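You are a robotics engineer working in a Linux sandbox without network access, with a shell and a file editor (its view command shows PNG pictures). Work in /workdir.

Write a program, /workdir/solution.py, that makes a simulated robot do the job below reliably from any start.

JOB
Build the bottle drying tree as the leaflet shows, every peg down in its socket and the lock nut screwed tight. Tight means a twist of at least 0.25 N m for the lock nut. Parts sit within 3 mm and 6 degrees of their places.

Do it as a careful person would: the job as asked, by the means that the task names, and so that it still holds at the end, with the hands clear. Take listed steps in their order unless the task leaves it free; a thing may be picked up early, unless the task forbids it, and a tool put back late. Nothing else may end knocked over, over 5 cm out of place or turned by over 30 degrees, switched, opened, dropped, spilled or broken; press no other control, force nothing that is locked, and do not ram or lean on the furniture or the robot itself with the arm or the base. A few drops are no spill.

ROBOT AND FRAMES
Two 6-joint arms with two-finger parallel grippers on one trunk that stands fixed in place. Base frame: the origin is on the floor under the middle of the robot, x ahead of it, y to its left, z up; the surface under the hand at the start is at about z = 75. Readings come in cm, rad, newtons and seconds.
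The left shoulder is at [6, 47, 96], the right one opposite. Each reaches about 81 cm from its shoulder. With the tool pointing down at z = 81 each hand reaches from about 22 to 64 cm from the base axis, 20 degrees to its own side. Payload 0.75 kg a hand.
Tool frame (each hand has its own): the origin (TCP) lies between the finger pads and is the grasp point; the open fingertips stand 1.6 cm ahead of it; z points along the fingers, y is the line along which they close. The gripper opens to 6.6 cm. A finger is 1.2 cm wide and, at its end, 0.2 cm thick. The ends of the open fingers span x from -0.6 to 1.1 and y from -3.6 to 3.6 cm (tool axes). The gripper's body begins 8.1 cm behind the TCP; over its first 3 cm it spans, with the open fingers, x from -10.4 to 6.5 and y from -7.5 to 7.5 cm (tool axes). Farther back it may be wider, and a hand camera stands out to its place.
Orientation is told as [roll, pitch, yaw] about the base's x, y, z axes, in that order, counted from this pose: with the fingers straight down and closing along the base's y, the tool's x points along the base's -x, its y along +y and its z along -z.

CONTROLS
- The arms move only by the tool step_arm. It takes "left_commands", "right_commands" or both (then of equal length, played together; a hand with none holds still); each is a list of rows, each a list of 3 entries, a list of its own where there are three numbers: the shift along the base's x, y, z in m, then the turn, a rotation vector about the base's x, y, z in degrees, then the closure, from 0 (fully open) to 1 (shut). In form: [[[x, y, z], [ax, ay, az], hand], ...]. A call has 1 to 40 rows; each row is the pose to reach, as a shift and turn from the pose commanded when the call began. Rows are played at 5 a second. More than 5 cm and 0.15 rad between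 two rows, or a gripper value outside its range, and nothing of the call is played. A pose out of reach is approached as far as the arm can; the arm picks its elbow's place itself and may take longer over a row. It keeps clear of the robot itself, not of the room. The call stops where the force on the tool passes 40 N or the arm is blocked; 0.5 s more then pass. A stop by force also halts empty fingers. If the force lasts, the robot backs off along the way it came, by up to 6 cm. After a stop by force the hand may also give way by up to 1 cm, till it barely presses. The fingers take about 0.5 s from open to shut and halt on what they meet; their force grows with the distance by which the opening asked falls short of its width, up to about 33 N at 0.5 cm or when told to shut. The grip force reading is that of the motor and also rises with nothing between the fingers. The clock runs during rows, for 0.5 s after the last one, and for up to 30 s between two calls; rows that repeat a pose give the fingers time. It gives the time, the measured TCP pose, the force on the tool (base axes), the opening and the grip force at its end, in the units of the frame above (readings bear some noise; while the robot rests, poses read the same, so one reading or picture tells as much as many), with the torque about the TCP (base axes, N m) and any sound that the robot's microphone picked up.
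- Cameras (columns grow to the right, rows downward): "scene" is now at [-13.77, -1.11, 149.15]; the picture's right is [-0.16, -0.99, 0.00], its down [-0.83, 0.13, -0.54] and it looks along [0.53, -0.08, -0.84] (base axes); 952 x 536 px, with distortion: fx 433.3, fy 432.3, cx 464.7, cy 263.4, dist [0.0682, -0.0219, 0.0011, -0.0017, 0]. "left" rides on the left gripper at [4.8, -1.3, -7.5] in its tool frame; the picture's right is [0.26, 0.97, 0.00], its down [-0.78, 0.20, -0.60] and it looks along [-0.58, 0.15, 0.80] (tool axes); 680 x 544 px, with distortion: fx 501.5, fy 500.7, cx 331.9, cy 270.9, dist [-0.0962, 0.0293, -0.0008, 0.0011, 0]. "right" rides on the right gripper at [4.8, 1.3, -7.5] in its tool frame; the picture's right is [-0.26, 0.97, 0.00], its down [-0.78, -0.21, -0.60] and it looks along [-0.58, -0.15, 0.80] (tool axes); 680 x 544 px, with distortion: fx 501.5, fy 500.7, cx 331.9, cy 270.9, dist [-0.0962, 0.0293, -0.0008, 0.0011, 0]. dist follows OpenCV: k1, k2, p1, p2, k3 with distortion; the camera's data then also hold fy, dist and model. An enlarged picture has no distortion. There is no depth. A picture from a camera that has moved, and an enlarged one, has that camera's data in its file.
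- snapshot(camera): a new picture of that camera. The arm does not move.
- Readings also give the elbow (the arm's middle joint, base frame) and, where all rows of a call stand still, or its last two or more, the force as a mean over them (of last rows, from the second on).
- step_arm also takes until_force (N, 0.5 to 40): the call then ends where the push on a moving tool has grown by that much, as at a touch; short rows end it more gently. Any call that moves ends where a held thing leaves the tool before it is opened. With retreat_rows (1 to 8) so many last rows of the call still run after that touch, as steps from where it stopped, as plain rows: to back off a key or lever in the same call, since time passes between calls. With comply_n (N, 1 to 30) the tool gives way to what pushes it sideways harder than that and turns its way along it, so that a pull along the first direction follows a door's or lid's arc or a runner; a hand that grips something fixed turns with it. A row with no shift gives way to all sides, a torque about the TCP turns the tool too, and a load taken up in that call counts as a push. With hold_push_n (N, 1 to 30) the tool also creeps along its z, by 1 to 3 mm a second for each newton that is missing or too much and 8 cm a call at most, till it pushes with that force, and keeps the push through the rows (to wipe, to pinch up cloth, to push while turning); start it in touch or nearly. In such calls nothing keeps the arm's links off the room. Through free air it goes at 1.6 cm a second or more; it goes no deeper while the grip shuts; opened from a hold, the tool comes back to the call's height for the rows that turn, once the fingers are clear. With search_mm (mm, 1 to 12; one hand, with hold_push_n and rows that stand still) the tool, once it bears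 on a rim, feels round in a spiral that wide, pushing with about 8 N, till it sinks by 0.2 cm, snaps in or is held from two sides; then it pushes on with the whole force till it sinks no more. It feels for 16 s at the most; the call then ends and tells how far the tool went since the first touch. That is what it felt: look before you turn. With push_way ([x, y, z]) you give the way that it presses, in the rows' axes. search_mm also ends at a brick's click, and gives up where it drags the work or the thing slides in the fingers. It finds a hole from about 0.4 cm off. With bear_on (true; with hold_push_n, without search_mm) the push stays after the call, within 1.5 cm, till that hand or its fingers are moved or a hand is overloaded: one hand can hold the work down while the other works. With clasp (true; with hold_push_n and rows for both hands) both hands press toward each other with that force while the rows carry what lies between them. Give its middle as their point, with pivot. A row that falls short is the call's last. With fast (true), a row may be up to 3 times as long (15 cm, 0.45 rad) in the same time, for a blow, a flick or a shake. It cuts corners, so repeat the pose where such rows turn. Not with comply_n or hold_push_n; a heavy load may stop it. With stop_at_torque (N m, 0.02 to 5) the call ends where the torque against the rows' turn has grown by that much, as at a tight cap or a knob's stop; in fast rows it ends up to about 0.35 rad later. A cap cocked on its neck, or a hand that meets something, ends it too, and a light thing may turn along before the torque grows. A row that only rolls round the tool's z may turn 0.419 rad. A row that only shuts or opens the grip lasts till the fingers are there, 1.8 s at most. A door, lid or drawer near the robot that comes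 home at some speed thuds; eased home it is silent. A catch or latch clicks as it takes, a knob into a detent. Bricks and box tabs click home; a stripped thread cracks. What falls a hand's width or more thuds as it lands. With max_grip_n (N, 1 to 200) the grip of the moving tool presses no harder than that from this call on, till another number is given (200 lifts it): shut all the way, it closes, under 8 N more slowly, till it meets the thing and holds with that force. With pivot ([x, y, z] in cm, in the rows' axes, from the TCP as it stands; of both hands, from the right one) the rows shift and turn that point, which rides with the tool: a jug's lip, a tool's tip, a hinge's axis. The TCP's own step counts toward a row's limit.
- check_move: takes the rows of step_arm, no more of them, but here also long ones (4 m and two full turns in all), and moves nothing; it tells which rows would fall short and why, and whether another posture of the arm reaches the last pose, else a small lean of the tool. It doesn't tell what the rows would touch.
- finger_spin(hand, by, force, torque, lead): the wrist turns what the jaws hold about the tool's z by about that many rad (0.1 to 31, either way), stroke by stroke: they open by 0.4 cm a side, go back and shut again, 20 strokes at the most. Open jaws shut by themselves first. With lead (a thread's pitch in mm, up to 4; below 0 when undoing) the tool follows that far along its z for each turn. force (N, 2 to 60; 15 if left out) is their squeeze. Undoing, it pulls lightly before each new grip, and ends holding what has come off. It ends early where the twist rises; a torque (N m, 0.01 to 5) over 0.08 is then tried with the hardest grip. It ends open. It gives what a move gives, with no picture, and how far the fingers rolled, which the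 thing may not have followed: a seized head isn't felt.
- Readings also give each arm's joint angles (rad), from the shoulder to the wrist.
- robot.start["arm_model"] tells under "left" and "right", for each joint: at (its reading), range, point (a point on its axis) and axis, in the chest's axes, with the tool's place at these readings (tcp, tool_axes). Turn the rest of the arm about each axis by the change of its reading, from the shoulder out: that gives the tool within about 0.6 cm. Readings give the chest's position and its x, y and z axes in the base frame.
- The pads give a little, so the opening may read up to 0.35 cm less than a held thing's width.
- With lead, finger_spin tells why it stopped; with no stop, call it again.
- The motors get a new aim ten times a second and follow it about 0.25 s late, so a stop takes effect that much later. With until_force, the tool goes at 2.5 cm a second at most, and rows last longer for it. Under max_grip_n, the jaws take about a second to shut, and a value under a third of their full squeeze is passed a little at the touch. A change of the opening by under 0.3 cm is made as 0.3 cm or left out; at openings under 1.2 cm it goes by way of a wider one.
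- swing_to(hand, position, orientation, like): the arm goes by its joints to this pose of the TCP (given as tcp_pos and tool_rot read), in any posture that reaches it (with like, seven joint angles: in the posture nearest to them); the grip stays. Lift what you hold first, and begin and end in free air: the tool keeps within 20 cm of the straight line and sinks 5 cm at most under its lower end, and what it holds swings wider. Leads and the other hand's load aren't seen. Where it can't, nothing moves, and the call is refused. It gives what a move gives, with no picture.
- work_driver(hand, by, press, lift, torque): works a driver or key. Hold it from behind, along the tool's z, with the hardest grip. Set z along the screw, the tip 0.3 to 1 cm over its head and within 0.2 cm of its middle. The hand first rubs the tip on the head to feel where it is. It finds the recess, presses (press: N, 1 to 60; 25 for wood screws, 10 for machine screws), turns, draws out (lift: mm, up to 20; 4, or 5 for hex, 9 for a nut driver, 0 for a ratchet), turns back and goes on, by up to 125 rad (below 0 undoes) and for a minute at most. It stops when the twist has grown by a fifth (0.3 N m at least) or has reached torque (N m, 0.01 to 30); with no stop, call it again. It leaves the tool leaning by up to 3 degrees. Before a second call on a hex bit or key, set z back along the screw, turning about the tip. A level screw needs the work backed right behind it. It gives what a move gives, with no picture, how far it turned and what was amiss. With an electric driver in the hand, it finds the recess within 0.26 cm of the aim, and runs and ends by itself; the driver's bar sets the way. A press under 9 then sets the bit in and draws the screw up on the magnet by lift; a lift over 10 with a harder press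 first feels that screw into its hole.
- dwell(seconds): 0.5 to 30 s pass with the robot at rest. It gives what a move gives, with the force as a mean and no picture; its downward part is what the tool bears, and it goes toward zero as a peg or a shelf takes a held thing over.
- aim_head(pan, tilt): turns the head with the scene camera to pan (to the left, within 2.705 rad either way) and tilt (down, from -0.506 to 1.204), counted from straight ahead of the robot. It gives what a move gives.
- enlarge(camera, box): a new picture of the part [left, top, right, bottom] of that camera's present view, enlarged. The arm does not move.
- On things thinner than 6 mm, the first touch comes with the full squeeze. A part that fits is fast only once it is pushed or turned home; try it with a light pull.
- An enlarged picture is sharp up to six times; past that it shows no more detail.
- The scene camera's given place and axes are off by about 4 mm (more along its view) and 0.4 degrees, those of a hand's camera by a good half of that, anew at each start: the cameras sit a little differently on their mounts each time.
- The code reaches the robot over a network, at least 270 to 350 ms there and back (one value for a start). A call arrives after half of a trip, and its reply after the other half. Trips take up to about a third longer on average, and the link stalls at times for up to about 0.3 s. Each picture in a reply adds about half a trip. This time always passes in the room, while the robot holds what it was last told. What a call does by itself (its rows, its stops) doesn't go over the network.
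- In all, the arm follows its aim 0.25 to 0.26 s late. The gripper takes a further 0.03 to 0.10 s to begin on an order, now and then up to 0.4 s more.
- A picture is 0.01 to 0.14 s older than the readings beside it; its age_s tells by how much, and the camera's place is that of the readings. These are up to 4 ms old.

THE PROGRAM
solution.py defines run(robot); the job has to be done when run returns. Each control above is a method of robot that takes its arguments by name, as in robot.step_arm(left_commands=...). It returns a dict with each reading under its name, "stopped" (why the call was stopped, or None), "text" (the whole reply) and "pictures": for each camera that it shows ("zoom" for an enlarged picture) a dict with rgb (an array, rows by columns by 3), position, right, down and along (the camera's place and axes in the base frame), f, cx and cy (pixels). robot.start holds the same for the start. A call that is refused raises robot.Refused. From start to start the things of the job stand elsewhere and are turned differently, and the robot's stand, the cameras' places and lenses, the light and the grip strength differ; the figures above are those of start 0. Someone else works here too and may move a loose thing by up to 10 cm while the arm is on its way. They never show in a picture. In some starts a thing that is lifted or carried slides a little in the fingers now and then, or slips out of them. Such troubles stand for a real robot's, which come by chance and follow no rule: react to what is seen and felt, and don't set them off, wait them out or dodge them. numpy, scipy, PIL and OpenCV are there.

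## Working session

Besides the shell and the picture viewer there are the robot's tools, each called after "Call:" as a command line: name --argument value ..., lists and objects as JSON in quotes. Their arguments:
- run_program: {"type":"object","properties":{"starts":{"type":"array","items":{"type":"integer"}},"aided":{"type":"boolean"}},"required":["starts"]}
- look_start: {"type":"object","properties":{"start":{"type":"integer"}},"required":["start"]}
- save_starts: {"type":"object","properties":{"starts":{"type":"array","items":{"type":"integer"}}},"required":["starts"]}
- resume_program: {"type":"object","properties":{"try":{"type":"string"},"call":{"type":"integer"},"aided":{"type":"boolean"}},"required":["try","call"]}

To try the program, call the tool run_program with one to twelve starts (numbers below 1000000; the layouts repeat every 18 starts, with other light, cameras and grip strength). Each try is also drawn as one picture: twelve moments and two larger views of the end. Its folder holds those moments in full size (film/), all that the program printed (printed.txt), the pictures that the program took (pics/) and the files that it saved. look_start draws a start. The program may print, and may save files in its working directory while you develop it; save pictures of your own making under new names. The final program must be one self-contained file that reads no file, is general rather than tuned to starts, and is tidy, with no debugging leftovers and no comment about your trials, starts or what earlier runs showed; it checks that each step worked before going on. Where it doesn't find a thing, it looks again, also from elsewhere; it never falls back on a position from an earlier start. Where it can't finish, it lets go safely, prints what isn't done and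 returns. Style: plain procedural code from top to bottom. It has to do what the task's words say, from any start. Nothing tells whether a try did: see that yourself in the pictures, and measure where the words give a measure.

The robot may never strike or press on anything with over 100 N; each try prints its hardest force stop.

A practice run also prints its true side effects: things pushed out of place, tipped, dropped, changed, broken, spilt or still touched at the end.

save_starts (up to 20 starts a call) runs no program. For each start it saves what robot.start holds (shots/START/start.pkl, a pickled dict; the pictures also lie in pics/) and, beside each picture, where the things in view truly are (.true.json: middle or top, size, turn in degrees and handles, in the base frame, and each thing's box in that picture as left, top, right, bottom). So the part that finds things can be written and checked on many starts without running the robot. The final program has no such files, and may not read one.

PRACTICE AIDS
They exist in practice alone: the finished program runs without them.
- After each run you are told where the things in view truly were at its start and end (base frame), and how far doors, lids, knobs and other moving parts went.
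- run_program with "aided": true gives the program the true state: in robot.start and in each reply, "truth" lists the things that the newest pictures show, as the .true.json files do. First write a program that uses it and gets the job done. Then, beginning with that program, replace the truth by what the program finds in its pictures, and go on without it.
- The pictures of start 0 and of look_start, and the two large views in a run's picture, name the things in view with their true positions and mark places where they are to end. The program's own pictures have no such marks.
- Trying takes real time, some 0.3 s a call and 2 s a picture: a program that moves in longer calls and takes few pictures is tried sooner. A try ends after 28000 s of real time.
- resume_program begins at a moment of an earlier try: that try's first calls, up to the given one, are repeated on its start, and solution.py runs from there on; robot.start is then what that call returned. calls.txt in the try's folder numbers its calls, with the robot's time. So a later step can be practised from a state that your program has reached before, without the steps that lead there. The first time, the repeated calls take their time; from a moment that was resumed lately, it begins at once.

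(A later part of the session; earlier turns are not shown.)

```bash
cd /workdir && cat src/30_motion.py src/35_planning.py src/40_steps.py src/50_handling.py src/60_pegs.py
```

```text
# ---------------------------------------------------------------- moving the arms
# Joint angles are the true ones unless they are called "read" or "aim".

WOBBLE = np.diag(np.array([0.001, 0.0015, 0.0015, 0.002, 0.002, 0.002]) ** 2)
OPENING = 6.6


class Trouble(Exception):
    """A step has not worked."""


def read_pose(reply, hand):
    return frame(reply[hand + "_tcp_pos"], Rotation.from_euler("xyz", reply[hand + "_tool_rot"]).as_matrix() @ TOOL_DOWN)


def take_in(job, reply):
    for hand, arm in job["arms"].items():
        read = backward(hand, read_pose(reply, hand))
        if np.abs(read - arm["read"]).max() > 0.05:
            clear_slot(job, arm["wobble"], WOBBLE)
        else:
            job["cov"][arm["wobble"], arm["wobble"]] += np.diag(np.minimum(np.abs(read - arm["read"]), 0.0005) ** 2)
        arm.update(read=read, width=reply[hand + "_grip_width"])
    job["reply"] = reply
    return reply


def new_job(robot):
    job = {"robot": robot, "mean": np.zeros(0), "cov": np.zeros((0, 0)), "things": [], "arms": {}, "cameras": {}}
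    for hand in SIDE:
        arm = job["arms"][hand] = {
            "hand": hand, "read": np.zeros(6), "aim": None, "ways": np.ones(6), "lag": np.zeros((2, 6)), "closure": 0.0,
            "offset": new_slot(job, np.diag((np.array([1, 1, 1, 3, 3, 3]) * DEG) ** 2)), "wobble": new_slot(job, WOBBLE)}
        mount = inv(read_pose(robot.start, hand)) @ told_pose(robot.start["pictures"][hand])
        job["cameras"][hand] = new_item(job, arm, mount, doubt(0.15, 0.25))
    job["cameras"]["scene"] = new_item(job, None, np.eye(4), doubt([0.35, 0.35, 0.6], 0.4))
    take_in(job, robot.start)
    return job


def look(job, name, around=None, radius=0.0):
    """A view of that camera; given a point, an enlarged one that reaches by the radius round it."""
    camera = job["cameras"][name]
    if around is None:
        return make_view(job, camera, job["robot"].snapshot(camera=name)["pictures"][name])
    whole = job["overview"]
    follow(job, [whole])
    pixel, depth = project(whole, around)
    size = np.array(whole["rgb"].shape[1::-1])
    half = size / 2 * np.clip(2 * radius * whole["focal"][1] / depth[0] / size[1], 1 / 6, 1)
    middle = np.clip(pixel[0], half, size - half)
    box = [int(value) for value in (*(middle - half), *(middle + half))]
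    return make_view(job, camera, job["robot"].enlarge(camera=name, box=box)["pictures"]["zoom"])


def aim_head(job, pan, tilt):
    take_in(job, job["robot"].aim_head(pan=pan, tilt=tilt))
    picture, camera = job["robot"].snapshot(camera="scene")["pictures"]["scene"], job["cameras"]["scene"]
    camera["anchor"] = told_pose(picture)
    job["overview"] = make_view(job, camera, picture)


def aim_for(job, arm, joints, ways):
    learnt = np.where(ways > 0, arm["lag"][0], arm["lag"][1])
    return joints - joint_error(job, arm) + friction_lag(arm["hand"], joints, ways) + learnt


def swing(job, arm, joints):
    """Goes through free air by the robot's own planning, after which the arm's aim is known."""
    arm["ways"] = np.where(joints > joints_of(job, arm), 1.0, -1.0)
    aim = aim_for(job, arm, joints, arm["ways"])
    pose = forward(arm["hand"], aim)
    take_in(job, job["robot"].swing_to(
        hand=arm["hand"], position=pose[:3, 3].tolist(), like=np.insert(aim, 2, 0).tolist(),
        orientation=Rotation.from_matrix(pose[:3, :3] @ TOOL_DOWN).as_euler("xyz").tolist()))
    arm["aim"] = aim


def play(job, arm, aims, **options):
    """Plays joint aims as rows, with more rows between those that lie too far apart."""
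    hand, rows = arm["hand"], []
    for start, end in zip([arm["aim"], *aims], aims):
        step = twist_to(forward(hand, start), forward(hand, end))
        count = int(max(norm(step[:3]) / 4.4, norm(step[3:]) / 0.135)) + 1
        rows += list(np.linspace(start, end, count + 1)[1:])
    for batch in np.array_split(rows, (len(rows) - 1) // 40 + 1):
        twists = [twist_to(forward(hand, arm["aim"]), forward(hand, aim)) for aim in batch]
        commands = [[(twist[:3] / 100).tolist(), (twist[3:] / DEG).tolist(), arm["closure"]] for twist in twists]
        reply = take_in(job, job["robot"].step_arm(**{hand + "_commands": commands}, **options))
        arm["aim"] = batch[-1]
        if reply["stopped"]:
            arm["aim"] = arm["read"].copy()
            raise Trouble(f"the {hand} arm was stopped: {reply['stopped']}")


def glide(job, arm, path, free=True, rest=1, **options):
    """Follows joint angles, one set a row, leading each joint by its friction. In free air it learns that lead."""
    aims, last, moving = [], joints_of(job, arm), np.zeros(6, bool)
    for joints in path:
        going = np.abs(joints - last) > 0.0012
        arm["ways"] = np.where(going, np.sign(joints - last), arm["ways"])
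        last, moving = np.where(going, joints, last), moving | going
        aims.append(np.where(moving, aim_for(job, arm, joints, arm["ways"]), arm["aim"]))
    play(job, arm, aims + aims[-1:] * rest, **options)
    if free:
        miss = np.clip(path[-1] - joints_of(job, arm), -0.01, 0.01) * moving
        arm["lag"] += 0.7 * miss * [arm["ways"] > 0, arm["ways"] < 0]


def line(job, arm, goal, pace=0.6, start=None):
    """The joint angles along a straight way to a pose, pace cm a row."""
    start = pose_of(job, arm) if start is None else start
    twist = twist_to(start, goal)
    count = int(max(norm(twist[:3]), 25 * norm(twist[3:])) / pace) + 1
    return [backward(arm["hand"], nudge(start, twist * (i + 1) / count)) for i in range(count)]


def settle(job, arm, goal, within=0.1, point=(0, 0, 0), tries=6):
    """Corrects the arm till a point of the tool is that near to where the goal has it; gives the miss."""
    for attempt in range(tries + 1):
        pose = pose_of(job, arm)
        miss = max(norm(place(pose, point) - place(goal, point)), 8 * norm(twist_to(pose, goal)[3:]))
        if miss < within or attempt == tries:
            return miss
        glide(job, arm, line(job, arm, goal, 1.0))


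def set_grip(job, arm, width, **options):
    arm["closure"] = float(np.clip(1 - width / OPENING, 0, 1))
    play(job, arm, [arm["aim"]] * 2, **options)


# ---------------------------------------------------------------- planning

PAD = np.array([0, 0, 0.7])
BLOCKS = {}


def rides_on(item, other):
    return item is not None and (item is other or rides_on(item.get("parent"), other))


def surroundings(job, arm, but=()):
    """What this arm has to keep off, and what it carries (in its tool frame), as balls."""
    balls, load, tool = [], [np.zeros((0, 4))], inv(pose_of(job, arm))
    for thing in job["things"]:
        if rides_on(thing, arm):
            load.append(moved(thing["shape"], tool @ pose_of(job, thing))["balls"][::3])
        elif not any(thing is other for other in but):
            balls.append(moved(thing["shape"], pose_of(job, thing))["balls"])
    for other in job["arms"].values():
        if other is not arm:
            pose, _, points = links(other["hand"], joints_of(job, other))
            spots = [(0, y, -8.5) for y in (-5, 0, 5)] + [(-9, 0, -11.5), (3.5, 0, -8), (0, 0, -3), (-1, 0, -14)]
            spots = np.vstack([place(pose, spots), np.linspace(points[2], points[3], 7)])
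            balls.append(np.c_[spots, np.full(len(spots), 4.0)])
    return {"hand": arm["hand"], "balls": np.vstack(balls), "load": np.vstack(load), "board": pose_of(job, job["board"])}


def floor_under(room, points):
    """The height of what lies under points: the board, the table, unknown things far out, or the robot's stand."""
    local = np.abs(place(inv(room["board"]), points))
    out = np.maximum(local[:, 0] - SIZE["board_x"], local[:, 1] - SIZE["board_y"])
    floor = room["board"][2, 3] - SIZE["board_h"] * (out > 0.4) + np.clip(1.3 * (local[:, 1] - SIZE["board_y"] - 14), 0, 24)
    return np.where(points[:, 0] < 17, np.maximum(floor, 90), floor)


def clearance(room, pose, width, loaded=False):
    """The least gap between the gripper at this pose, and perhaps its load, and the surroundings."""
    key = room["hand"], round(width, 1)
    if key not in BLOCKS:
        blocks = gripper_blocks(*key)
        BLOCKS[key] = np.vstack(blocks), np.array([hull(block) for block in blocks])
    corners, solids = BLOCKS[key]
    corners, balls = place(pose, corners), room["balls"]
    gaps = [np.min(corners[:, 2] - floor_under(room, corners)), 6.0]
    local = place(inv(pose), balls[:, :3])
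    near = np.all(np.abs(local - [-3, 0, -5]) < [14, 13, 21], axis=1)
    if near.any():
        reach = (solids[..., :3] @ local[near].T + solids[..., 3:]).max(1)
        gaps.append(np.min(reach - balls[near, 3]))
    if loaded and len(room["load"]):
        load = place(pose, room["load"][:, :3])
        gaps.append(np.min(load[:, 2] - room["load"][:, 3] - floor_under(room, load)))
        if near.any():
            gaps.append(np.min(cdist(load, balls[near, :3]) - balls[near, 3] - room["load"][:, 3:]))
    return float(min(gaps))


def ease(hand, pose):
    """How far, in rad, the arm at this pose is from the nearest of its limits."""
    joints = backward(hand, pose)
    wrist = pose[:3, 3] - HAND * pose[:3, 2] - shoulder(hand)
    short = min(UPPER + FORE - norm(wrist), norm(wrist[:2]) - 14, 0)
    return float(min(np.min(joints - LOWEST), np.min(HIGHEST - joints))) + short / 10


def merit(room, pose, width, needed=0.25):
    """Rates a pose by its reach and clearance: 0 where both are ample, below -10 where it can't be taken."""
    reach = ease(room["hand"], pose)
    if reach < 0:
        return -20 + 10 * reach
    gap = clearance(room, pose, width) - needed
    return -20 + gap if gap < 0 else -2 * np.exp(-reach / 0.12) - 2 * np.exp(-gap / 0.4)


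def arc(start, goal, first, last, count):
    """Joint angles from start to goal, easing in and out, with the shoulder drawn up on the way."""
    t = np.linspace(0, 1, count + 1)[1:, None]
    lift = 3 * t * (1 - t) * ((1 - t) * first + t * last)
    return start + (3 - 2 * t) * t * t * (goal - start) - lift * np.eye(6)[1]


def travel(job, arm, goal):
    """Takes the tool to a pose by the lowest arc that is clear."""
    hand, room = arm["hand"], surroundings(job, arm)
    if ease(hand, goal) < -0.1:
        raise Trouble(f"a pose is out of the {hand} arm's reach")
    start, end = joints_of(job, arm), backward(hand, goal)
    wanted = min(2.5, *(clearance(room, forward(hand, joints), arm["width"], True) - 0.1 for joints in (start, end)))
    best = -np.inf
    for lifts in sorted(itertools.product((0, 0.12, 0.3, 0.55, 0.9), repeat=2), key=sum):
        poses = [forward(hand, joints) for joints in (start, *arc(start, end, *lifts, 10))]
        steps = [twist_to(a, b) for a, b in zip(poses, poses[1:])]
        count = int(10 * max(max(norm(step[:3]) / 3.6, norm(step[3:]) / 0.12) for step in steps)) + 3
        path = arc(start, end, *lifts, 2 * count)
        gap = min(clearance(room, forward(hand, joints), arm["width"], True) for joints in path)
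        if gap > best and path[:, 1].min() > LOWEST[1]:
            best, chosen = gap, path[1::2]
        if best >= wanted:
            break
    if best < min(wanted, 0.4):
        raise Trouble(f"there is no clear way for the {hand} arm")
    glide(job, arm, chosen)


def go(job, arm, goal, pace=0.6, **options):
    glide(job, arm, line(job, arm, goal, pace), **options)


def rest_pose(hand):
    return frame([28, -56 * SIDE[hand], 108], tool_axes(-0.4 * SIDE[hand], 0))


# ---------------------------------------------------------------- looking

def is_part(thing):
    return thing["kind"] in COLOUR


def observe(job, names, point=None, radius=7.0):
    """Takes a picture with each camera and fits all parts to them; the scene camera enlarges round the point."""
    views = [look(job, name, point if name == "scene" else None, radius) for name in names]
    parts = [thing for thing in job["things"] if is_part(thing)]
    held = [thing for thing in parts if "hand" in thing["parent"]]
    standing = [thing for thing in parts if "hand" not in thing["parent"]]
    for spreads in ((5, 4, 3, 2, 1.5, 1.2), (12, 9, 7, 5, 4, 3, 2, 1.5, 1.2)):
        result = fit(job, views, [standing] + [[thing] for thing in held], spreads=spreads)
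        met = sum(thing["match"] * thing["seen"] for thing in parts) / max(1, sum(thing["seen"] for thing in parts))
        if met > 0.62 and result["surprise"] < 80:
            adopt(job, result)
            return True
    return False


def survey(job):
    for hand, arm in job["arms"].items():
        swing(job, arm, backward(hand, rest_pose(hand)))
    aim_head(job, -0.1, 0.8)
    find_base(job, [job["overview"]])
    board = pose_of(job, job["board"])
    views = [look(job, "scene", place(board, [-7, y, 3]), 23) for y in (-27, 0, 25)]
    loosen(job, job["base"], doubt([0.3, 0.3, 0], [0, 0, 5]))
    adopt(job, fit(job, views, [[job["base"]]]))
    for kind in PEG_LENGTH:
        find_rack(job, views, kind)
    missing = find_parts(job, views, [new_thing(job, kind) for kind in ("ring", "ring", "ring", "red", "red", "green", "nut")])
    if missing:
        raise Trouble("not found: " + ", ".join(part["kind"] for part in missing))


def gaze(job, arm, point, azimuth, tilt, distance):
    """The tool pose that puts a point into the open part of the hand camera's view."""
    axes = tool_axes(azimuth, tilt)
    lens = job["cameras"][arm["hand"]]["anchor"][:3, 3]
    return frame(point - axes @ (lens + distance * unit([-0.5, -0.1 * SIDE[arm["hand"]], 0.86])), axes)


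def calibrate(job, arm):
    """Learns the arm's joint errors from views of the base in different postures."""
    point = pose_of(job, job["base"])[:3, 3] + 9 * Z
    toward = heading(point - shoulder(arm["hand"]))
    for turn, tilt in ((0, 15), (-28, 25), (28, 25)):
        travel(job, arm, gaze(job, arm, point, toward + turn * DEG, tilt * DEG, 36))
        if not observe(job, [arm["hand"]]):
            raise Trouble(f"the {arm['hand']} camera does not find the base")


# ---------------------------------------------------------------- taking and letting go

WIDTH = {"ring": 3.7, "red": 4.0, "green": 4.0, "long": 1.2, "short": 1.2, "nut": 4.5, "base": 0.95}


def check(condition, trouble):
    if not condition:
        raise Trouble(trouble)


def grip_at(height, azimuth, tilt):
    """The tool's pose in a part's frame, with the pads on the part's axis."""
    return frame(height * Z, tool_axes(azimuth, tilt)) @ frame(-PAD)


def tool_for(job, arm, part, pose):
    """The tool's pose that brings the held part to this pose."""
    return pose @ inv(pose_of(job, part)) @ pose_of(job, arm)


def pads_on(job, arm, part):
    return inv(pose_of(job, part)) @ pose_of(job, arm) @ frame(PAD)


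def shut_on(job, arm, part):
    """Shuts the fingers, which centre the part between them; it then rides on the hand."""
    set_grip(job, arm, 0)
    check(abs(arm["width"] + 0.15 - WIDTH[part["kind"]]) < 0.45, f"the fingers have missed the {part['kind']}")
    pads, tool = pads_on(job, arm, part), pose_of(job, arm)
    axis, point = pads[2, :3], place(inv(pads), pads[2, 3] * Z)
    centring = frame(point * [1, 0, 1], turn_onto(axis, axis * [1, 0, 1])) @ frame(-point)
    attach(job, part, arm, tool @ frame(PAD) @ centring @ inv(pads), doubt([0.15, 0.04, 0.15], [1.5, 3, 1.5], pads))


def pick(job, arm, part, grip, opening, lift):
    """Looks at the part from close by, takes it and lifts it."""
    set_grip(job, arm, opening)
    travel(job, arm, pose_of(job, part) @ grip @ frame(-5.5 * Z))
    loosen(job, part if part["parent"] is job["board"] else part["parent"], doubt([0.2, 0.2, 0.03], [0.2, 0.2, 1.5]))
    check(observe(job, [arm["hand"]]) and part["match"] > 0.5, f"the {part['kind']} is not where it was")
    go(job, arm, pose_of(job, part) @ grip @ frame(-2.5 * Z))
    settle(job, arm, pose_of(job, part) @ grip @ frame(-2.5 * Z), 0.2, tries=2)
    go(job, arm, pose_of(job, part) @ grip)
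    settle(job, arm, pose_of(job, part) @ grip, 0.12, PAD, tries=3)
    shut_on(job, arm, part)
    go(job, arm, frame(lift * Z) @ pose_of(job, arm), free=False)


def look_at_held(job, arm, part):
    loosen(job, part, doubt([0.1, 0.02, 0.1], [0.7, 2, 0.7], pads_on(job, arm, part)))
    check(observe(job, ["left", "right"]) and part["match"] > 0.4, f"the {part['kind']} is not seen in the hand")


def watch(job, arm, point, distance=24):
    """Sets the idle hand where its camera has the point in view."""
    goal = gaze(job, arm, point, heading(point - shoulder(arm["hand"])), 35 * DEG, distance)
    if arm["closure"]:
        set_grip(job, arm, OPENING)
    if norm(twist_to(pose_of(job, arm), goal)) > 2:
        travel(job, arm, goal)


def hover(job, arm, part, pose):
    goal = tool_for(job, arm, part, pose)
    go(job, arm, goal, 0.4)
    settle(job, arm, goal, 0.12, (inv(pose_of(job, arm)) @ pose_of(job, part))[:3, 3], tries=3)


def work_in(job, arm, part, mouth, depth, twist):
    """Takes the held part down the z axis of a pose, circling ever wider till it has sunk in."""
    turns = np.arange(1, 17) * np.pi / 4
    for radius in (0.1, 0.2, 0.32, 0.45):
        heights = np.linspace(place(inv(mouth), pose_of(job, part)[:3, 3])[2], -depth, 10)[np.minimum(np.arange(16), 9)]
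        path = [frame([radius * np.cos(turn), radius * np.sin(turn), height], rot(Z * twist * radius * np.sin(1.5 * turn)))
                for turn, height in zip(turns, heights)] + [frame(-depth * Z)] * 2
        glide(job, arm, [backward(arm["hand"], tool_for(job, arm, part, mouth @ pose)) for pose in path], free=False)
        log('  work_in', radius, place(inv(mouth), pose_of(job, part)[:3, 3]), job['reply'][arm['hand'] + '_force'])
        if place(inv(mouth), pose_of(job, part)[:3, 3])[2] < 0.55 - depth:
            return True
    return False


# ---------------------------------------------------------------- rings and hubs

GRIP_HEIGHT = {"ring": 1.5, "red": 3.7, "green": 3.7}
THICKNESS = {"ring": SIZE["ring_h"], "red": SIZE["hub_h"], "green": SIZE["hub_h"]}


def stack_top(job):
    return SIZE["collar_h"] + sum(THICKNESS.get(thing["kind"], 0) for thing in job["things"] if thing["placed"])


def on_post(job, height, yaw):
    return pose_of(job, job["base"]) @ frame(height * Z, rot(Z * yaw))


def way_down(job, room, kind, grip, yaw):
    """How low the hand can guide a part down the post, and a rating of that."""
    low, rating = SIZE["stud_h"] + 1, 0.0
    for height in np.linspace(low, stack_top(job) + 0.15, 14):
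        tool = on_post(job, height, yaw) @ grip
        reach = ease(room["hand"], tool)
        if reach < 0.02 or clearance(room, tool, WIDTH[kind] + 1.2) < 0.45:
            break
        low, rating = height, min(rating, -2 * np.exp(-reach / 0.12))
    return low, rating - 0.25 * (low - stack_top(job)) - 20 * (low > SIZE["post_h"] - 2)


def plan_sleeve(job, arm, kind):
    """Chooses a part of the kind, the grip on it and its turn on the post."""
    room, plans = surroundings(job, arm), []
    first = 45 if kind == "red" else 0
    for azimuth, tilt in itertools.product(np.arange(first, 360, 10 if kind == "ring" else 90) * DEG, np.arange(30, 61, 5) * DEG):
        grip = grip_at(GRIP_HEIGHT[kind], azimuth, tilt)
        down = None
        for part in job["things"]:
            if part["kind"] == kind and not part["placed"]:
                tool = pose_of(job, part) @ grip
                rating = min(merit(room, tool, OPENING), merit(room, tool @ frame(-5.5 * Z), OPENING))
                if rating > -10:
                    down = down or max((way_down(job, room, kind, grip, yaw)[1], yaw) for yaw in np.arange(4) * 90 * DEG)
                    plans.append((rating + down[0], len(plans), part, grip, down[1]))
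    check(plans and max(plans)[0] > -20, f"no {kind} part can be reached")
    return max(plans)[2:]


def put_sleeve(job, kind):
    arm, base = job["arms"]["right"], job["base"]
    part, grip, yaw = plan_sleeve(job, arm, kind)
    watch(job, job["arms"]["left"], on_post(job, SIZE["stud_h"], 0)[:3, 3])
    pick(job, arm, part, grip, OPENING, 3)
    travel(job, arm, tool_for(job, arm, part, on_post(job, SIZE["stud_h"] + 1.2, yaw)))
    look_at_held(job, arm, part)
    for height in (SIZE["stud_h"] + 0.5, SIZE["post_h"] + 0.6):
        hover(job, arm, part, on_post(job, height, yaw))
    check(work_in(job, arm, part, on_post(job, SIZE["post_h"], yaw), 1.1, 0.2), f"the {kind} does not go over the post")
    grip = inv(pose_of(job, part)) @ pose_of(job, arm)
    low = way_down(job, surroundings(job, arm), kind, grip, yaw)[0]
    go(job, arm, on_post(job, low, yaw) @ grip, 0.6, free=False)
    set_grip(job, arm, WIDTH[kind] + 1.2)
    attach(job, part, base, on_post(job, stack_top(job), yaw), doubt([0.03, 0.03, 0.1], [0.3, 0.3, 1.5]))
    part.update({"placed": True} if kind == "ring" else {"placed": True, "filled": []})
    go(job, arm, pose_of(job, arm) @ frame(-6 * Z))
    loosen(job, base, doubt([0.2, 0.2, 0.01], [0.05, 0.05, 2]))
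    check(observe(job, ["right", "scene"], pose_of(job, part)[:3, 3], 14) and part["match"] > 0.5, f"the {kind} is not down")


# ---------------------------------------------------------------- turning and shifting the base

def tray_path(start, goal_xy, turn, count):
    shift = np.r_[goal_xy - start[:2, 3], 0]
    return [nudge(start, share * np.r_[shift, turn * Z]) for share in np.linspace(0, 1, count + 1)]


def handles(job):
    """Where the base can be taken: the width there, the heights and the azimuths."""
    if stack_top(job) < SIZE["post_h"] - 3:
        return 2 * SIZE["post"], np.arange(SIZE["post_h"] - 1.2, stack_top(job) + 2, -2.5), np.arange(0, 360, 90)
    return WIDTH["red"], [stack_top(job) - 0.8], np.arange(0, 360, 5)


def plan_tray(job, arm, goal_xy, turn):
    """The best grip for taking the base this way, with its rating."""
    room, path, plans = surroundings(job, arm), tray_path(pose_of(job, job["base"]), goal_xy, turn, 4), []
    width, heights, azimuths = handles(job)
    for height, azimuth, tilt in itertools.product(heights, azimuths * DEG, np.arange(0, 71, 5) * DEG):
        grip = grip_at(height, azimuth, tilt)
        if min(ease("right", pose @ grip) for pose in path[::4]) > 0.02:
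            reach = min(ease("right", pose @ grip @ frame(-back * Z)) for pose in path for back in (0, 4))
            gap = min(clearance(room, path[0] @ grip @ frame(-back * Z), width + 1.6) for back in (0, 2, 4))
            plans.append((-np.exp(-reach / 0.15) - np.exp(-gap / 0.4) - height / 100 - 20 * (gap < 0.25 or reach < 0), len(plans), grip))
    return max(plans, default=(-20, 0, None))[::2]


def move_tray(job, goal_xy, turn):
    arm, base, width = job["arms"]["right"], job["base"], handles(job)[0]
    rating, grip = plan_tray(job, arm, goal_xy, turn)
    if rating < -10:
        check(abs(turn) > 25 * DEG, "the base cannot be reached")
        move_tray(job, (goal_xy + pose_of(job, base)[:2, 3]) / 2, turn / 2)
        return move_tray(job, goal_xy, turn / 2)
    set_grip(job, arm, width + 1.6)
    travel(job, arm, pose_of(job, base) @ grip @ frame(-4 * Z))
    loosen(job, base, doubt([0.1, 0.1, 0.01], [0.05, 0.05, 1]))
    check(observe(job, ["right"]), "the base is not where it was")
    go(job, arm, pose_of(job, base) @ grip)
    settle(job, arm, pose_of(job, base) @ grip, 0.15, PAD, tries=3)
    set_grip(job, arm, 0)
    check(abs(arm["width"] + 0.1 - width) < 0.4, "the fingers have missed the base")
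    start = pose_of(job, base)
    grip = inv(start) @ pose_of(job, arm)
    path = tray_path(start, goal_xy, turn, int(max(abs(turn) / 0.07, norm(goal_xy - start[:2, 3]) / 0.6)) + 2)
    glide(job, arm, [backward("right", pose @ grip) for pose in path], free=False)
    status(job, arm, path[-1] @ grip, 'carried')
    end = pose_of(job, arm) @ inv(grip)
    end = frame([*place(end, [0, 0, grip[2, 3]])[:2], start[2, 3]], rot(Z * heading(end[:3, 0])))
    set_grip(job, arm, width + 1.6)
    attach(job, base, job["board"], end, doubt([0.5, 0.5, 0.02], [0.1, 0.1, 5]))
    go(job, arm, pose_of(job, arm) @ frame(-4 * Z))
    watch(job, arm, end[:3, 3] + stack_top(job) * Z, 28)
    check(observe(job, ["right", "scene"], end[:3, 3] + 10 * Z, 15), "the base is not where it was put")
    log('TRAY', pose_of(job, base)[:3, 3], 'yaw %.1f' % (heading(pose_of(job, base)[:3, 0]) / DEG), 'wanted', goal_xy, '%.1f' % (heading(path[-1][:3, 0]) / DEG))


# ---------------------------------------------------------------- pegs

PEG_DEPTH = 2.3


def in_socket(job, hub, index, height, yaw=0.0):
    """A peg's pose with its end this far out of the socket's mouth."""
    return pose_of(job, hub) @ socket_pose(hub["kind"], index) @ frame(height * Z, rot(Z * yaw))


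def present_socket(job, hub):
    """Turns the base, if need be, till a free socket faces the left arm; gives that socket."""
    for _ in range(3):
        middle = pose_of(job, job["base"])[:3, 3]
        turns = {index: wrap(heading(shoulder("left") - middle) - heading(in_socket(job, hub, index, 0)[:3, 2]))
                 for index in range(4) if index not in hub["filled"]}
        index = min(turns, key=lambda index: abs(turns[index] - 0.1))
        if abs(turns[index]) < 20 * DEG:
            return index
        move_tray(job, middle[:2], turns[index])
    raise Trouble("the base does not turn")


def plan_peg(job, arm, kind, hub, index):
    """Chooses a peg, the grip on it and its turn in the socket."""
    room, plans = surroundings(job, arm), []
    for tilt in np.arange(0, 26, 5) * DEG:
        ways = [in_socket(job, hub, index, height) @ grip_at(PEG_LENGTH[kind] - 1.2, np.pi + roll * DEG, tilt)
                for roll in (-30, -15, 0, 15, 30) for height in (-PEG_DEPTH, 2.5)]
        ratings = np.reshape([merit(room, tool, 3.0) for tool in ways], (5, 2)).min(1) - [0.2, 0.1, 0, 0.1, 0.2]
        for peg in job["things"]:
            if peg["kind"] == kind and not peg["placed"]:
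                pose = pose_of(job, peg)
                for turn in (-40, -20, 0, 20, 40):
                    azimuth = heading(pose[:3, 3] - shoulder("left")) + turn * DEG - heading(pose[:3, 0])
                    grip = grip_at(PEG_LENGTH[kind] - 1.2, azimuth, tilt)
                    rating = min(merit(room, pose @ grip @ frame(-back * Z), 3.0) for back in (0, 5.5))
                    plans.append((rating + ratings.max() - 3 * tilt - abs(turn) / 200, len(plans), peg, grip,
                                  np.pi + (ratings.argmax() - 2) * 15 * DEG - azimuth))
    check(plans and max(plans)[0] > -20, f"no {kind} peg can be taken to its socket")
    return max(plans)[2:]


def put_peg(job, kind):
    arm, hub = job["arms"]["left"], [thing for thing in job["things"] if "filled" in thing]
    hub = max(hub, key=lambda thing: pose_of(job, thing)[2, 3])
    index = present_socket(job, hub)
    peg, grip, yaw = plan_peg(job, arm, kind, hub, index)
    watch(job, job["arms"]["right"], in_socket(job, hub, index, 2)[:3, 3], 28)
    pick(job, arm, peg, grip, 3.0, 3.5)
    travel(job, arm, tool_for(job, arm, peg, in_socket(job, hub, index, 2.0, yaw)))
    for height in (1.0, 0.4):
        look_at_held(job, arm, peg)
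        hover(job, arm, peg, in_socket(job, hub, index, height, yaw))
    check(work_in(job, arm, peg, in_socket(job, hub, index, 0, yaw), 1.2, 0), "the peg does not go into its socket")
    for height in (-1.8, -2.4, -3.0):
        go(job, arm, tool_for(job, arm, peg, in_socket(job, hub, index, height, yaw)), 0.2, free=False)
        log('peg in socket', (inv(in_socket(job, hub, index, 0)) @ pose_of(job, peg))[:3, 3])
    set_grip(job, arm, 3.0)
    attach(job, peg, hub, in_socket(job, hub, index, -PEG_DEPTH), doubt([0.03, 0.03, 0.5], [1.5, 1.5, 0.01]))
    peg["placed"], hub["filled"] = True, hub["filled"] + [index]
    go(job, arm, pose_of(job, arm) @ frame(-4 * Z))
    loosen(job, job["base"], doubt([0.2, 0.2, 0.01], [0.05, 0.05, 2]))
    check(observe(job, ["left", "right"]) and peg["match"] > 0.5, "the peg is not in")
    local = inv(in_socket(job, hub, index, 0)) @ pose_of(job, peg)
    log('PEG IN', local[:3, 3], local[:3, 2] / DEG)
    travel(job, arm, nudge(pose_of(job, arm), np.r_[12 * unit(shoulder("left") * [1, 1, 0] - pose_of(job, hub)[:3, 3] * [1, 1, 0]) + 2 * Z, 0, 0, 0]))
```

```bash
cd /workdir && cat w/debug.py w/e6.py w/dev.py w/zf.py w/rf.py build.sh; ls runs
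```

```text
# ======== development only
import pickle, time, os
np.set_printoptions(precision=2,suppress=True,linewidth=200)
LOG=open('log.txt','w'); T0=time.time(); DBG={'n':0,'job':None}
def log(*a):
    j=DBG['job']; print('[%5.0f %5.0f]'%(j['reply']['time_s'] if j else 0,time.time()-T0),*a,file=LOG,flush=True)
_new_job=new_job
def new_job(robot):
    DBG['job']=_new_job(robot); return DBG['job']
def lean(job):
    return {k:v for k,v in job.items() if k not in('robot','overview','reply')}
_look=look; _fit=fit; _observe=observe
def fit(job,views,groups,**k):
    if not DBG.get('obs'): return _fit(job,views,groups,**k)
    DBG['n']+=1; n=DBG['n']; things=[t for g in groups for t in g]
    shapes=[t.pop('shape') for t in job['things']]
    pickle.dump((lean(job),[{k:v for k,v in w.items() if k in('camera','rgb','focal','centre','dist','screens','pose')} for w in views],groups),open('f%03d.pkl'%n,'wb'))
    for t,s in zip(job['things'],shapes): t['shape']=s
    before=[pose_of(job,t) for t in things]; cam=[v['pose'] for v in views]
    r=_fit(job,views,groups,**k); m=job['mean']; job['mean']=r['mean']; follow(job,views); o=[]
    for t,b in zip(things,before):
        if t['seen']>150:
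            d=twist_to(b,pose_of(job,t)); o.append('%s %.2f/%d'%(t['kind'],t['match'],t['seen'])+(' d%.2f,%.1f'%(norm(d[:3]),norm(d[3:])/DEG) if norm(d[:3])>.1 or norm(d[3:])>.02 else ''))
    log('fit',n,'surprise %.1f'%r['surprise'],'cam',' '.join('%.2f,%.2f'%(norm(twist_to(c,v['pose'])[:3]),norm(twist_to(c,v['pose'])[3:])/DEG) for c,v in zip(cam,views)),'|',' '.join(o))
    job['mean']=m; follow(job,views)
    return r
def observe(job,*a,**k):
    DBG['obs']=1
    try: r=_observe(job,*a,**k)
    finally: DBG['obs']=0
    if not r: log('  REJECTED')
    return r
_take_in=take_in
def take_in(job,reply):
    t=reply.get('text','')
    if reply.get('stopped') or 'sound' in t.lower() or 'heard' in t.lower(): log('  REPLY',reply.get('stopped'),[l for l in t.split('\n') if not l.startswith(('left_','right_','chest','head','time'))])
    return _take_in(job,reply)
_play=play; MOT=open('motion.txt','w')
def play(job,arm,aims,**k):
    try: return _play(job,arm,aims,**k)
    finally:
        h=arm['hand']; r=job['reply']
        print(r['time_s'],SIDE[h],int(bool(r['stopped']) or bool(k)),*np.round(np.r_[arm['aim'],arm['read'],arm['ways'],r[h+'_force'],r[h+'_moment'],joint_error(job,arm)],5),file=MOT,flush=True)
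def status(job,arm,goal=None,tag=''):
    h=arm['hand']; r=job['reply']; p=pose_of(job,arm)
    log(tag,h,'tcp',p[:3,3],'' if goal is None else 'miss %s %s'%(twist_to(goal,p)[:3],twist_to(goal,p)[3:]/DEG),'F',r[h+'_force'],'M',r[h+'_moment'],'w',arm['width'],'lead',np.round((arm['aim']-arm['read'])*1000).astype(int),''.join('+' if w>0 else '-' for w in arm['ways']))
def traced(name):
    f=globals()[name]
    def g(job,*a,**k):
        r=f(job,*a,**k); arm=next((x for x in a if isinstance(x,dict) and 'hand' in x),None); goal=next((x for x in a if isinstance(x,np.ndarray) and x.shape==(4,4)),None)
        if arm is not None: status(job,arm,goal,name+('' if r is None else ' %s'%np.round(r,2)))
        return r
    globals()[name]=g
for _n in ('travel','go','settle','set_grip'): traced(_n)
class Counted:
    def __init__(s,robot,n=0): s.r=robot; s.n=n; s.start=robot.start; s.Refused=robot.Refused
    def __getattr__(s,name):
        f=getattr(s.r,name)
        def g(**k):
            s.n+=1; return f(**k)
        return g
_new_job2=new_job
def new_job(robot): return _new_job2(Counted(robot))
def checkpoint(job,name):
    shapes=[t.pop('shape') for t in job['things']]
    d={k:v for k,v in job.items() if k!='robot'}; d['overview']={k:v for k,v in d['overview'].items() if k in('camera','rgb','focal','centre','dist','screens','pose')}; d['reply']={k:v for k,v in d['reply'].items() if k!='pictures'}
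    pickle.dump((d,job['robot'].n),open('cp_%s.pkl'%name,'wb')); log('CHECKPOINT',name,'call',job['robot'].n)
    for t,s in zip(job['things'],shapes): t['shape']=s
def restore(robot,path):
    job,n=pickle.load(open('/workdir/runs/'+path,'rb')); job['robot']=Counted(robot,n); DBG['job']=job
    for t in job['things']: t['shape']=SHAPES[t['kind']]
    job['overview']['soft']=cv2.GaussianBlur(job['overview']['rgb'].astype(np.float32),(0,0),0.9)
    take_in(job,robot.start); return job
START=int(os.getcwd().split('start')[-1].split('_')[0]) if 'start' in os.getcwd() else 0
_plan=plan_sleeve
def plan_sleeve(job,arm,kind):
    t=time.time(); part,grip,yaw=r=_plan(job,arm,kind)
    log('PLAN',kind,pose_of(job,part)[:3,3],'az %.0f tilt %.0f'%(heading((pose_of(job,part)@grip)[:3,2])/DEG,angle(grip[:3,2],-Z)/DEG),'az on post %.0f'%(heading((on_post(job,0,yaw)@grip)[:3,2])/DEG),'fall %.1f'%(way_down(job,surroundings(job,arm),kind,grip,yaw)[0]-stack_top(job)),'%.1fs'%(time.time()-t))
    return r
_plan2=plan_peg
def plan_peg(job,arm,*a):
    t=time.time(); part,grip,yaw=r=_plan2(job,arm,*a)
    log('PLAN peg',pose_of(job,part)[:3,3],'az %.0f tilt %.0f'%(heading(-(pose_of(job,part)@grip)[:3,0])/DEG,angle(grip[:3,2],-Z)/DEG),'%.1fs'%(time.time()-t))
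    return r
_plan3=plan_tray
def plan_tray(job,arm,xy,turn):
    t=time.time(); rating,grip=r=_plan3(job,arm,xy,turn); b=pose_of(job,job['base'])
    log('PLAN tray',b[:3,3],'yaw %.0f'%(heading(b[:3,0])/DEG),'to',xy,'turn %.0f rating %.1f'%(turn/DEG,rating),'' if grip is None else 'az %.0f tilt %.0f'%(heading((b@grip)[:3,2])/DEG,angle(grip[:3,2],-Z)/DEG),'%.1fs'%(time.time()-t))
    return r
def run(robot):
    job=new_job(robot)
    try:
        survey(job); log('survey')
        calibrate(job,job['arms']['right']); travel(job,job['arms']['right'],rest_pose('right'))
        calibrate(job,job['arms']['left'])
        for kind in ('ring','red'): put_sleeve(job,kind)
        checkpoint(job,'hub1')
        if START==1:
            for kind in ('ring','green','ring','red'): put_sleeve(job,kind)
            checkpoint(job,'stack')
            move_tray(job,pose_of(job,job['base'])[:2,3]+[-4,-4],0)
            move_tray(job,pose_of(job,job['base'])[:2,3],90*DEG)
            checkpoint(job,'spot')
        else:
            for i in range(2): put_peg(job,'long')
    except Trouble as e: log('TROUBLE',e); print(e)
import glob,json,pickle,sys,time,os
from PIL import Image
for _f in sorted(glob.glob('/workdir/src/[0-9]*.py')): exec(compile(open(_f).read(),_f,'exec'))
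np.set_printoptions(precision=2,suppress=True,linewidth=200)
def loadpic(path):
    path=path[:-4] if path.endswith('.png') else path
    d=json.load(open(path+'.json')); d['rgb']=np.array(Image.open(path+'.png').convert('RGB')); return d
class Fake:
    def __init__(s,n): s.start=pickle.load(open(f'/workdir/shots/{n%18}/start.pkl','rb'))
def survey_job(run,n):
    job=new_job(Fake(n)); fs=sorted(glob.glob(f'/workdir/runs/{run}_start{n}/pics/*.png'))[3:]
    for h,arm in job['arms'].items(): arm['read']=backward(h,frame([28,-58*SIDE[h],108],tool_axes(-0.4*SIDE[h],0)))
    P=[loadpic(f) for f in fs[:4]]; cam=job['cameras']['scene']; cam['anchor']=told_pose(P[0])
    V=[make_view(job,cam,p) for p in P]; job['overview']=V[0]
    return job,V
def truth(n): return json.load(open(f'/workdir/shots/{n%18}/pics/000_scene.true.json'))['things']
def overlay(job,view,things,sc=1,crop=False):
    follow(job,[view])
    im=cv2.resize(view['rgb'],None,fx=sc,fy=sc,interpolation=cv2.INTER_CUBIC); allp=[]
    for t in things:
        k=shown(job,view,t)
        if len(k)==0: continue
        P,uv,n,d,l=outline(view,t['shape'],pose_of(job,t),k); gap,cl=seek_edges(view,uv,n,1.2); allp.append(uv)
        for (u,v),g,c in zip(uv,gap,cl):
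            cv2.circle(im,(int((u+.5)*sc*16-8),int((v+.5)*sc*16-8)),18,(0,255,0) if abs(g)<1.8 and c>.25 else (0,200,255),-1,cv2.LINE_AA,4)
    if crop and allp:
        a=np.vstack(allp)*sc; lo=np.maximum(a.min(0)-25,0).astype(int); hi=(a.max(0)+25).astype(int); im=im[lo[1]:hi[1],lo[0]:hi[0]]
    return im
def sheet(ims,path,cols=3,cell=None):
    if cell:
        ims=[cv2.resize(i,None,fx=min(cell/i.shape[1],cell/i.shape[0]),fy=min(cell/i.shape[1],cell/i.shape[0]),interpolation=cv2.INTER_AREA) for i in ims]
    w=max(i.shape[1] for i in ims);h=max(i.shape[0] for i in ims)
    M=np.zeros((h*((len(ims)+cols-1)//cols),w*cols,3),np.uint8)
    for k,i in enumerate(ims): M[k//cols*h:k//cols*h+i.shape[0],k%cols*w:k%cols*w+i.shape[1]]=i
    Image.fromarray(M).save(path)
POST={0:(47,-10.4),2:(57,-5.4),6:(57,-5.4),3:(47,-15.4),16:(47,-15.4),8:(52,-5.4),11:(52,-5.4),17:(52,-5.4),9:(47,-.4),12:(52,-.4)}
def post(n): return np.array([*POST.get(n%18,(47,-5.4)),76.2])
def loadfit(run,n):
    job,views,groups=pickle.load(open(f'/workdir/runs/{run}/f{n:03d}.pkl','rb'))
    for t in job['things']: t['shape']=SHAPES[t['kind']]; t.setdefault('placed',False)
    for v in views: v['soft']=cv2.GaussianBlur(v['rgb'].astype(np.float32),(0,0),0.9)
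    return job,views,groups
# zf.py run:n:kind[:z] ... : refit, zoom on the held (or nearest placed/any) thing of that kind in every view, raw|overlay
exec(open('w/dev.py').read())
ims=[]; R=int(os.environ.get('R',380)); W=float(os.environ.get('W',4))
for a in sys.argv[1:]:
    run,n,kind,*z=a.split(':'); job,views,groups=loadfit(run,int(n)); T=[t for g in groups for t in g]
    if not os.environ.get('PRE'): adopt(job,fit(job,views,groups))
    follow(job,views)
    c=[t for t in T if t['kind']==kind]; t=([t for t in c if 'hand' in t['parent']] or [min(c,key=lambda t:norm(pose_of(job,t)[:3,3]-views[0]['pose'][:3,3]-12*views[0]['pose'][:3,2]))])[0]
    P=pose_of(job,t); print(a,P[:3,3],'yaw %.1f'%(heading(P[:3,0])/DEG),'tilt',P[:2,2]/DEG,'match %.2f'%t.get('match',0),'base',pose_of(job,job['base'])[:3,3],'yaw %.1f'%(heading(pose_of(job,job['base'])[:3,0])/DEG))
    for v in views:
        uv,d=project(v,place(P,Z*float(z[0] if z else 1))); sc=R/2/(W*v['focal'][0]/d[0])
        raw=cv2.resize(v['rgb'],None,fx=sc,fy=sc,interpolation=cv2.INTER_CUBIC); g=dict(v); g['rgb']=(255*(v['rgb']/255.)**0.6).astype(np.uint8); raw=(255*(raw/255.)**0.6).astype(np.uint8)
        ims+=[cv2.getRectSubPix(i,(R,R),tuple(map(float,uv[0]*sc))) for i in (raw,overlay(job,g,T,sc))]
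sheet(ims,'w/a.png',int(os.environ.get('COLS',4)))
# rf.py run n [n..] : replay fits; overlay before/after
exec(open('w/dev.py').read())
ims=[]; both=os.environ.get('BOTH'); crop=bool(os.environ.get('CROP'))
for n in sys.argv[2:]:
    job,views,groups=loadfit(sys.argv[1],int(n)); T=[t for g in groups for t in g]
    if both: ims+=[overlay(job,v,T,crop=crop) for v in views]
    t0=time.time(); r=fit(job,views,groups); adopt(job,r); print(n,'%.1fs'%(time.time()-t0),'surprise %.1f'%r['surprise'],' '.join('%s %.2f/%d'%(t['kind'],t['match'],t['seen']) for t in T if t['seen']>150))
    ims+=[overlay(job,v,T,crop=crop) for v in views]
sheet(ims,'w/a.png',int(os.environ.get('COLS',2)),int(os.environ.get('CELL',700)))
#!/bin/sh
# ./build.sh [dev files...]  -> solution.py
cd /workdir; cat src/[0-9]*.py "$@" > solution.py; python3 -m py_compile solution.py && wc -l solution.py
002_start1
003_start0
004_start0
005_start0
005_start1
005_start4
006_start0
007_start0
007_start1
007_start10
007_start11
007_start2
007_start3
007_start4
007_start5
007_start6
007_start7
007_start8
007_start9
008_start1
008_start2
009_start1
009_start2
010_start1
010_start2
011_start1
011_start2
011_start4
011_start5
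012_start2
012_start4
013_start1
013_start2
```

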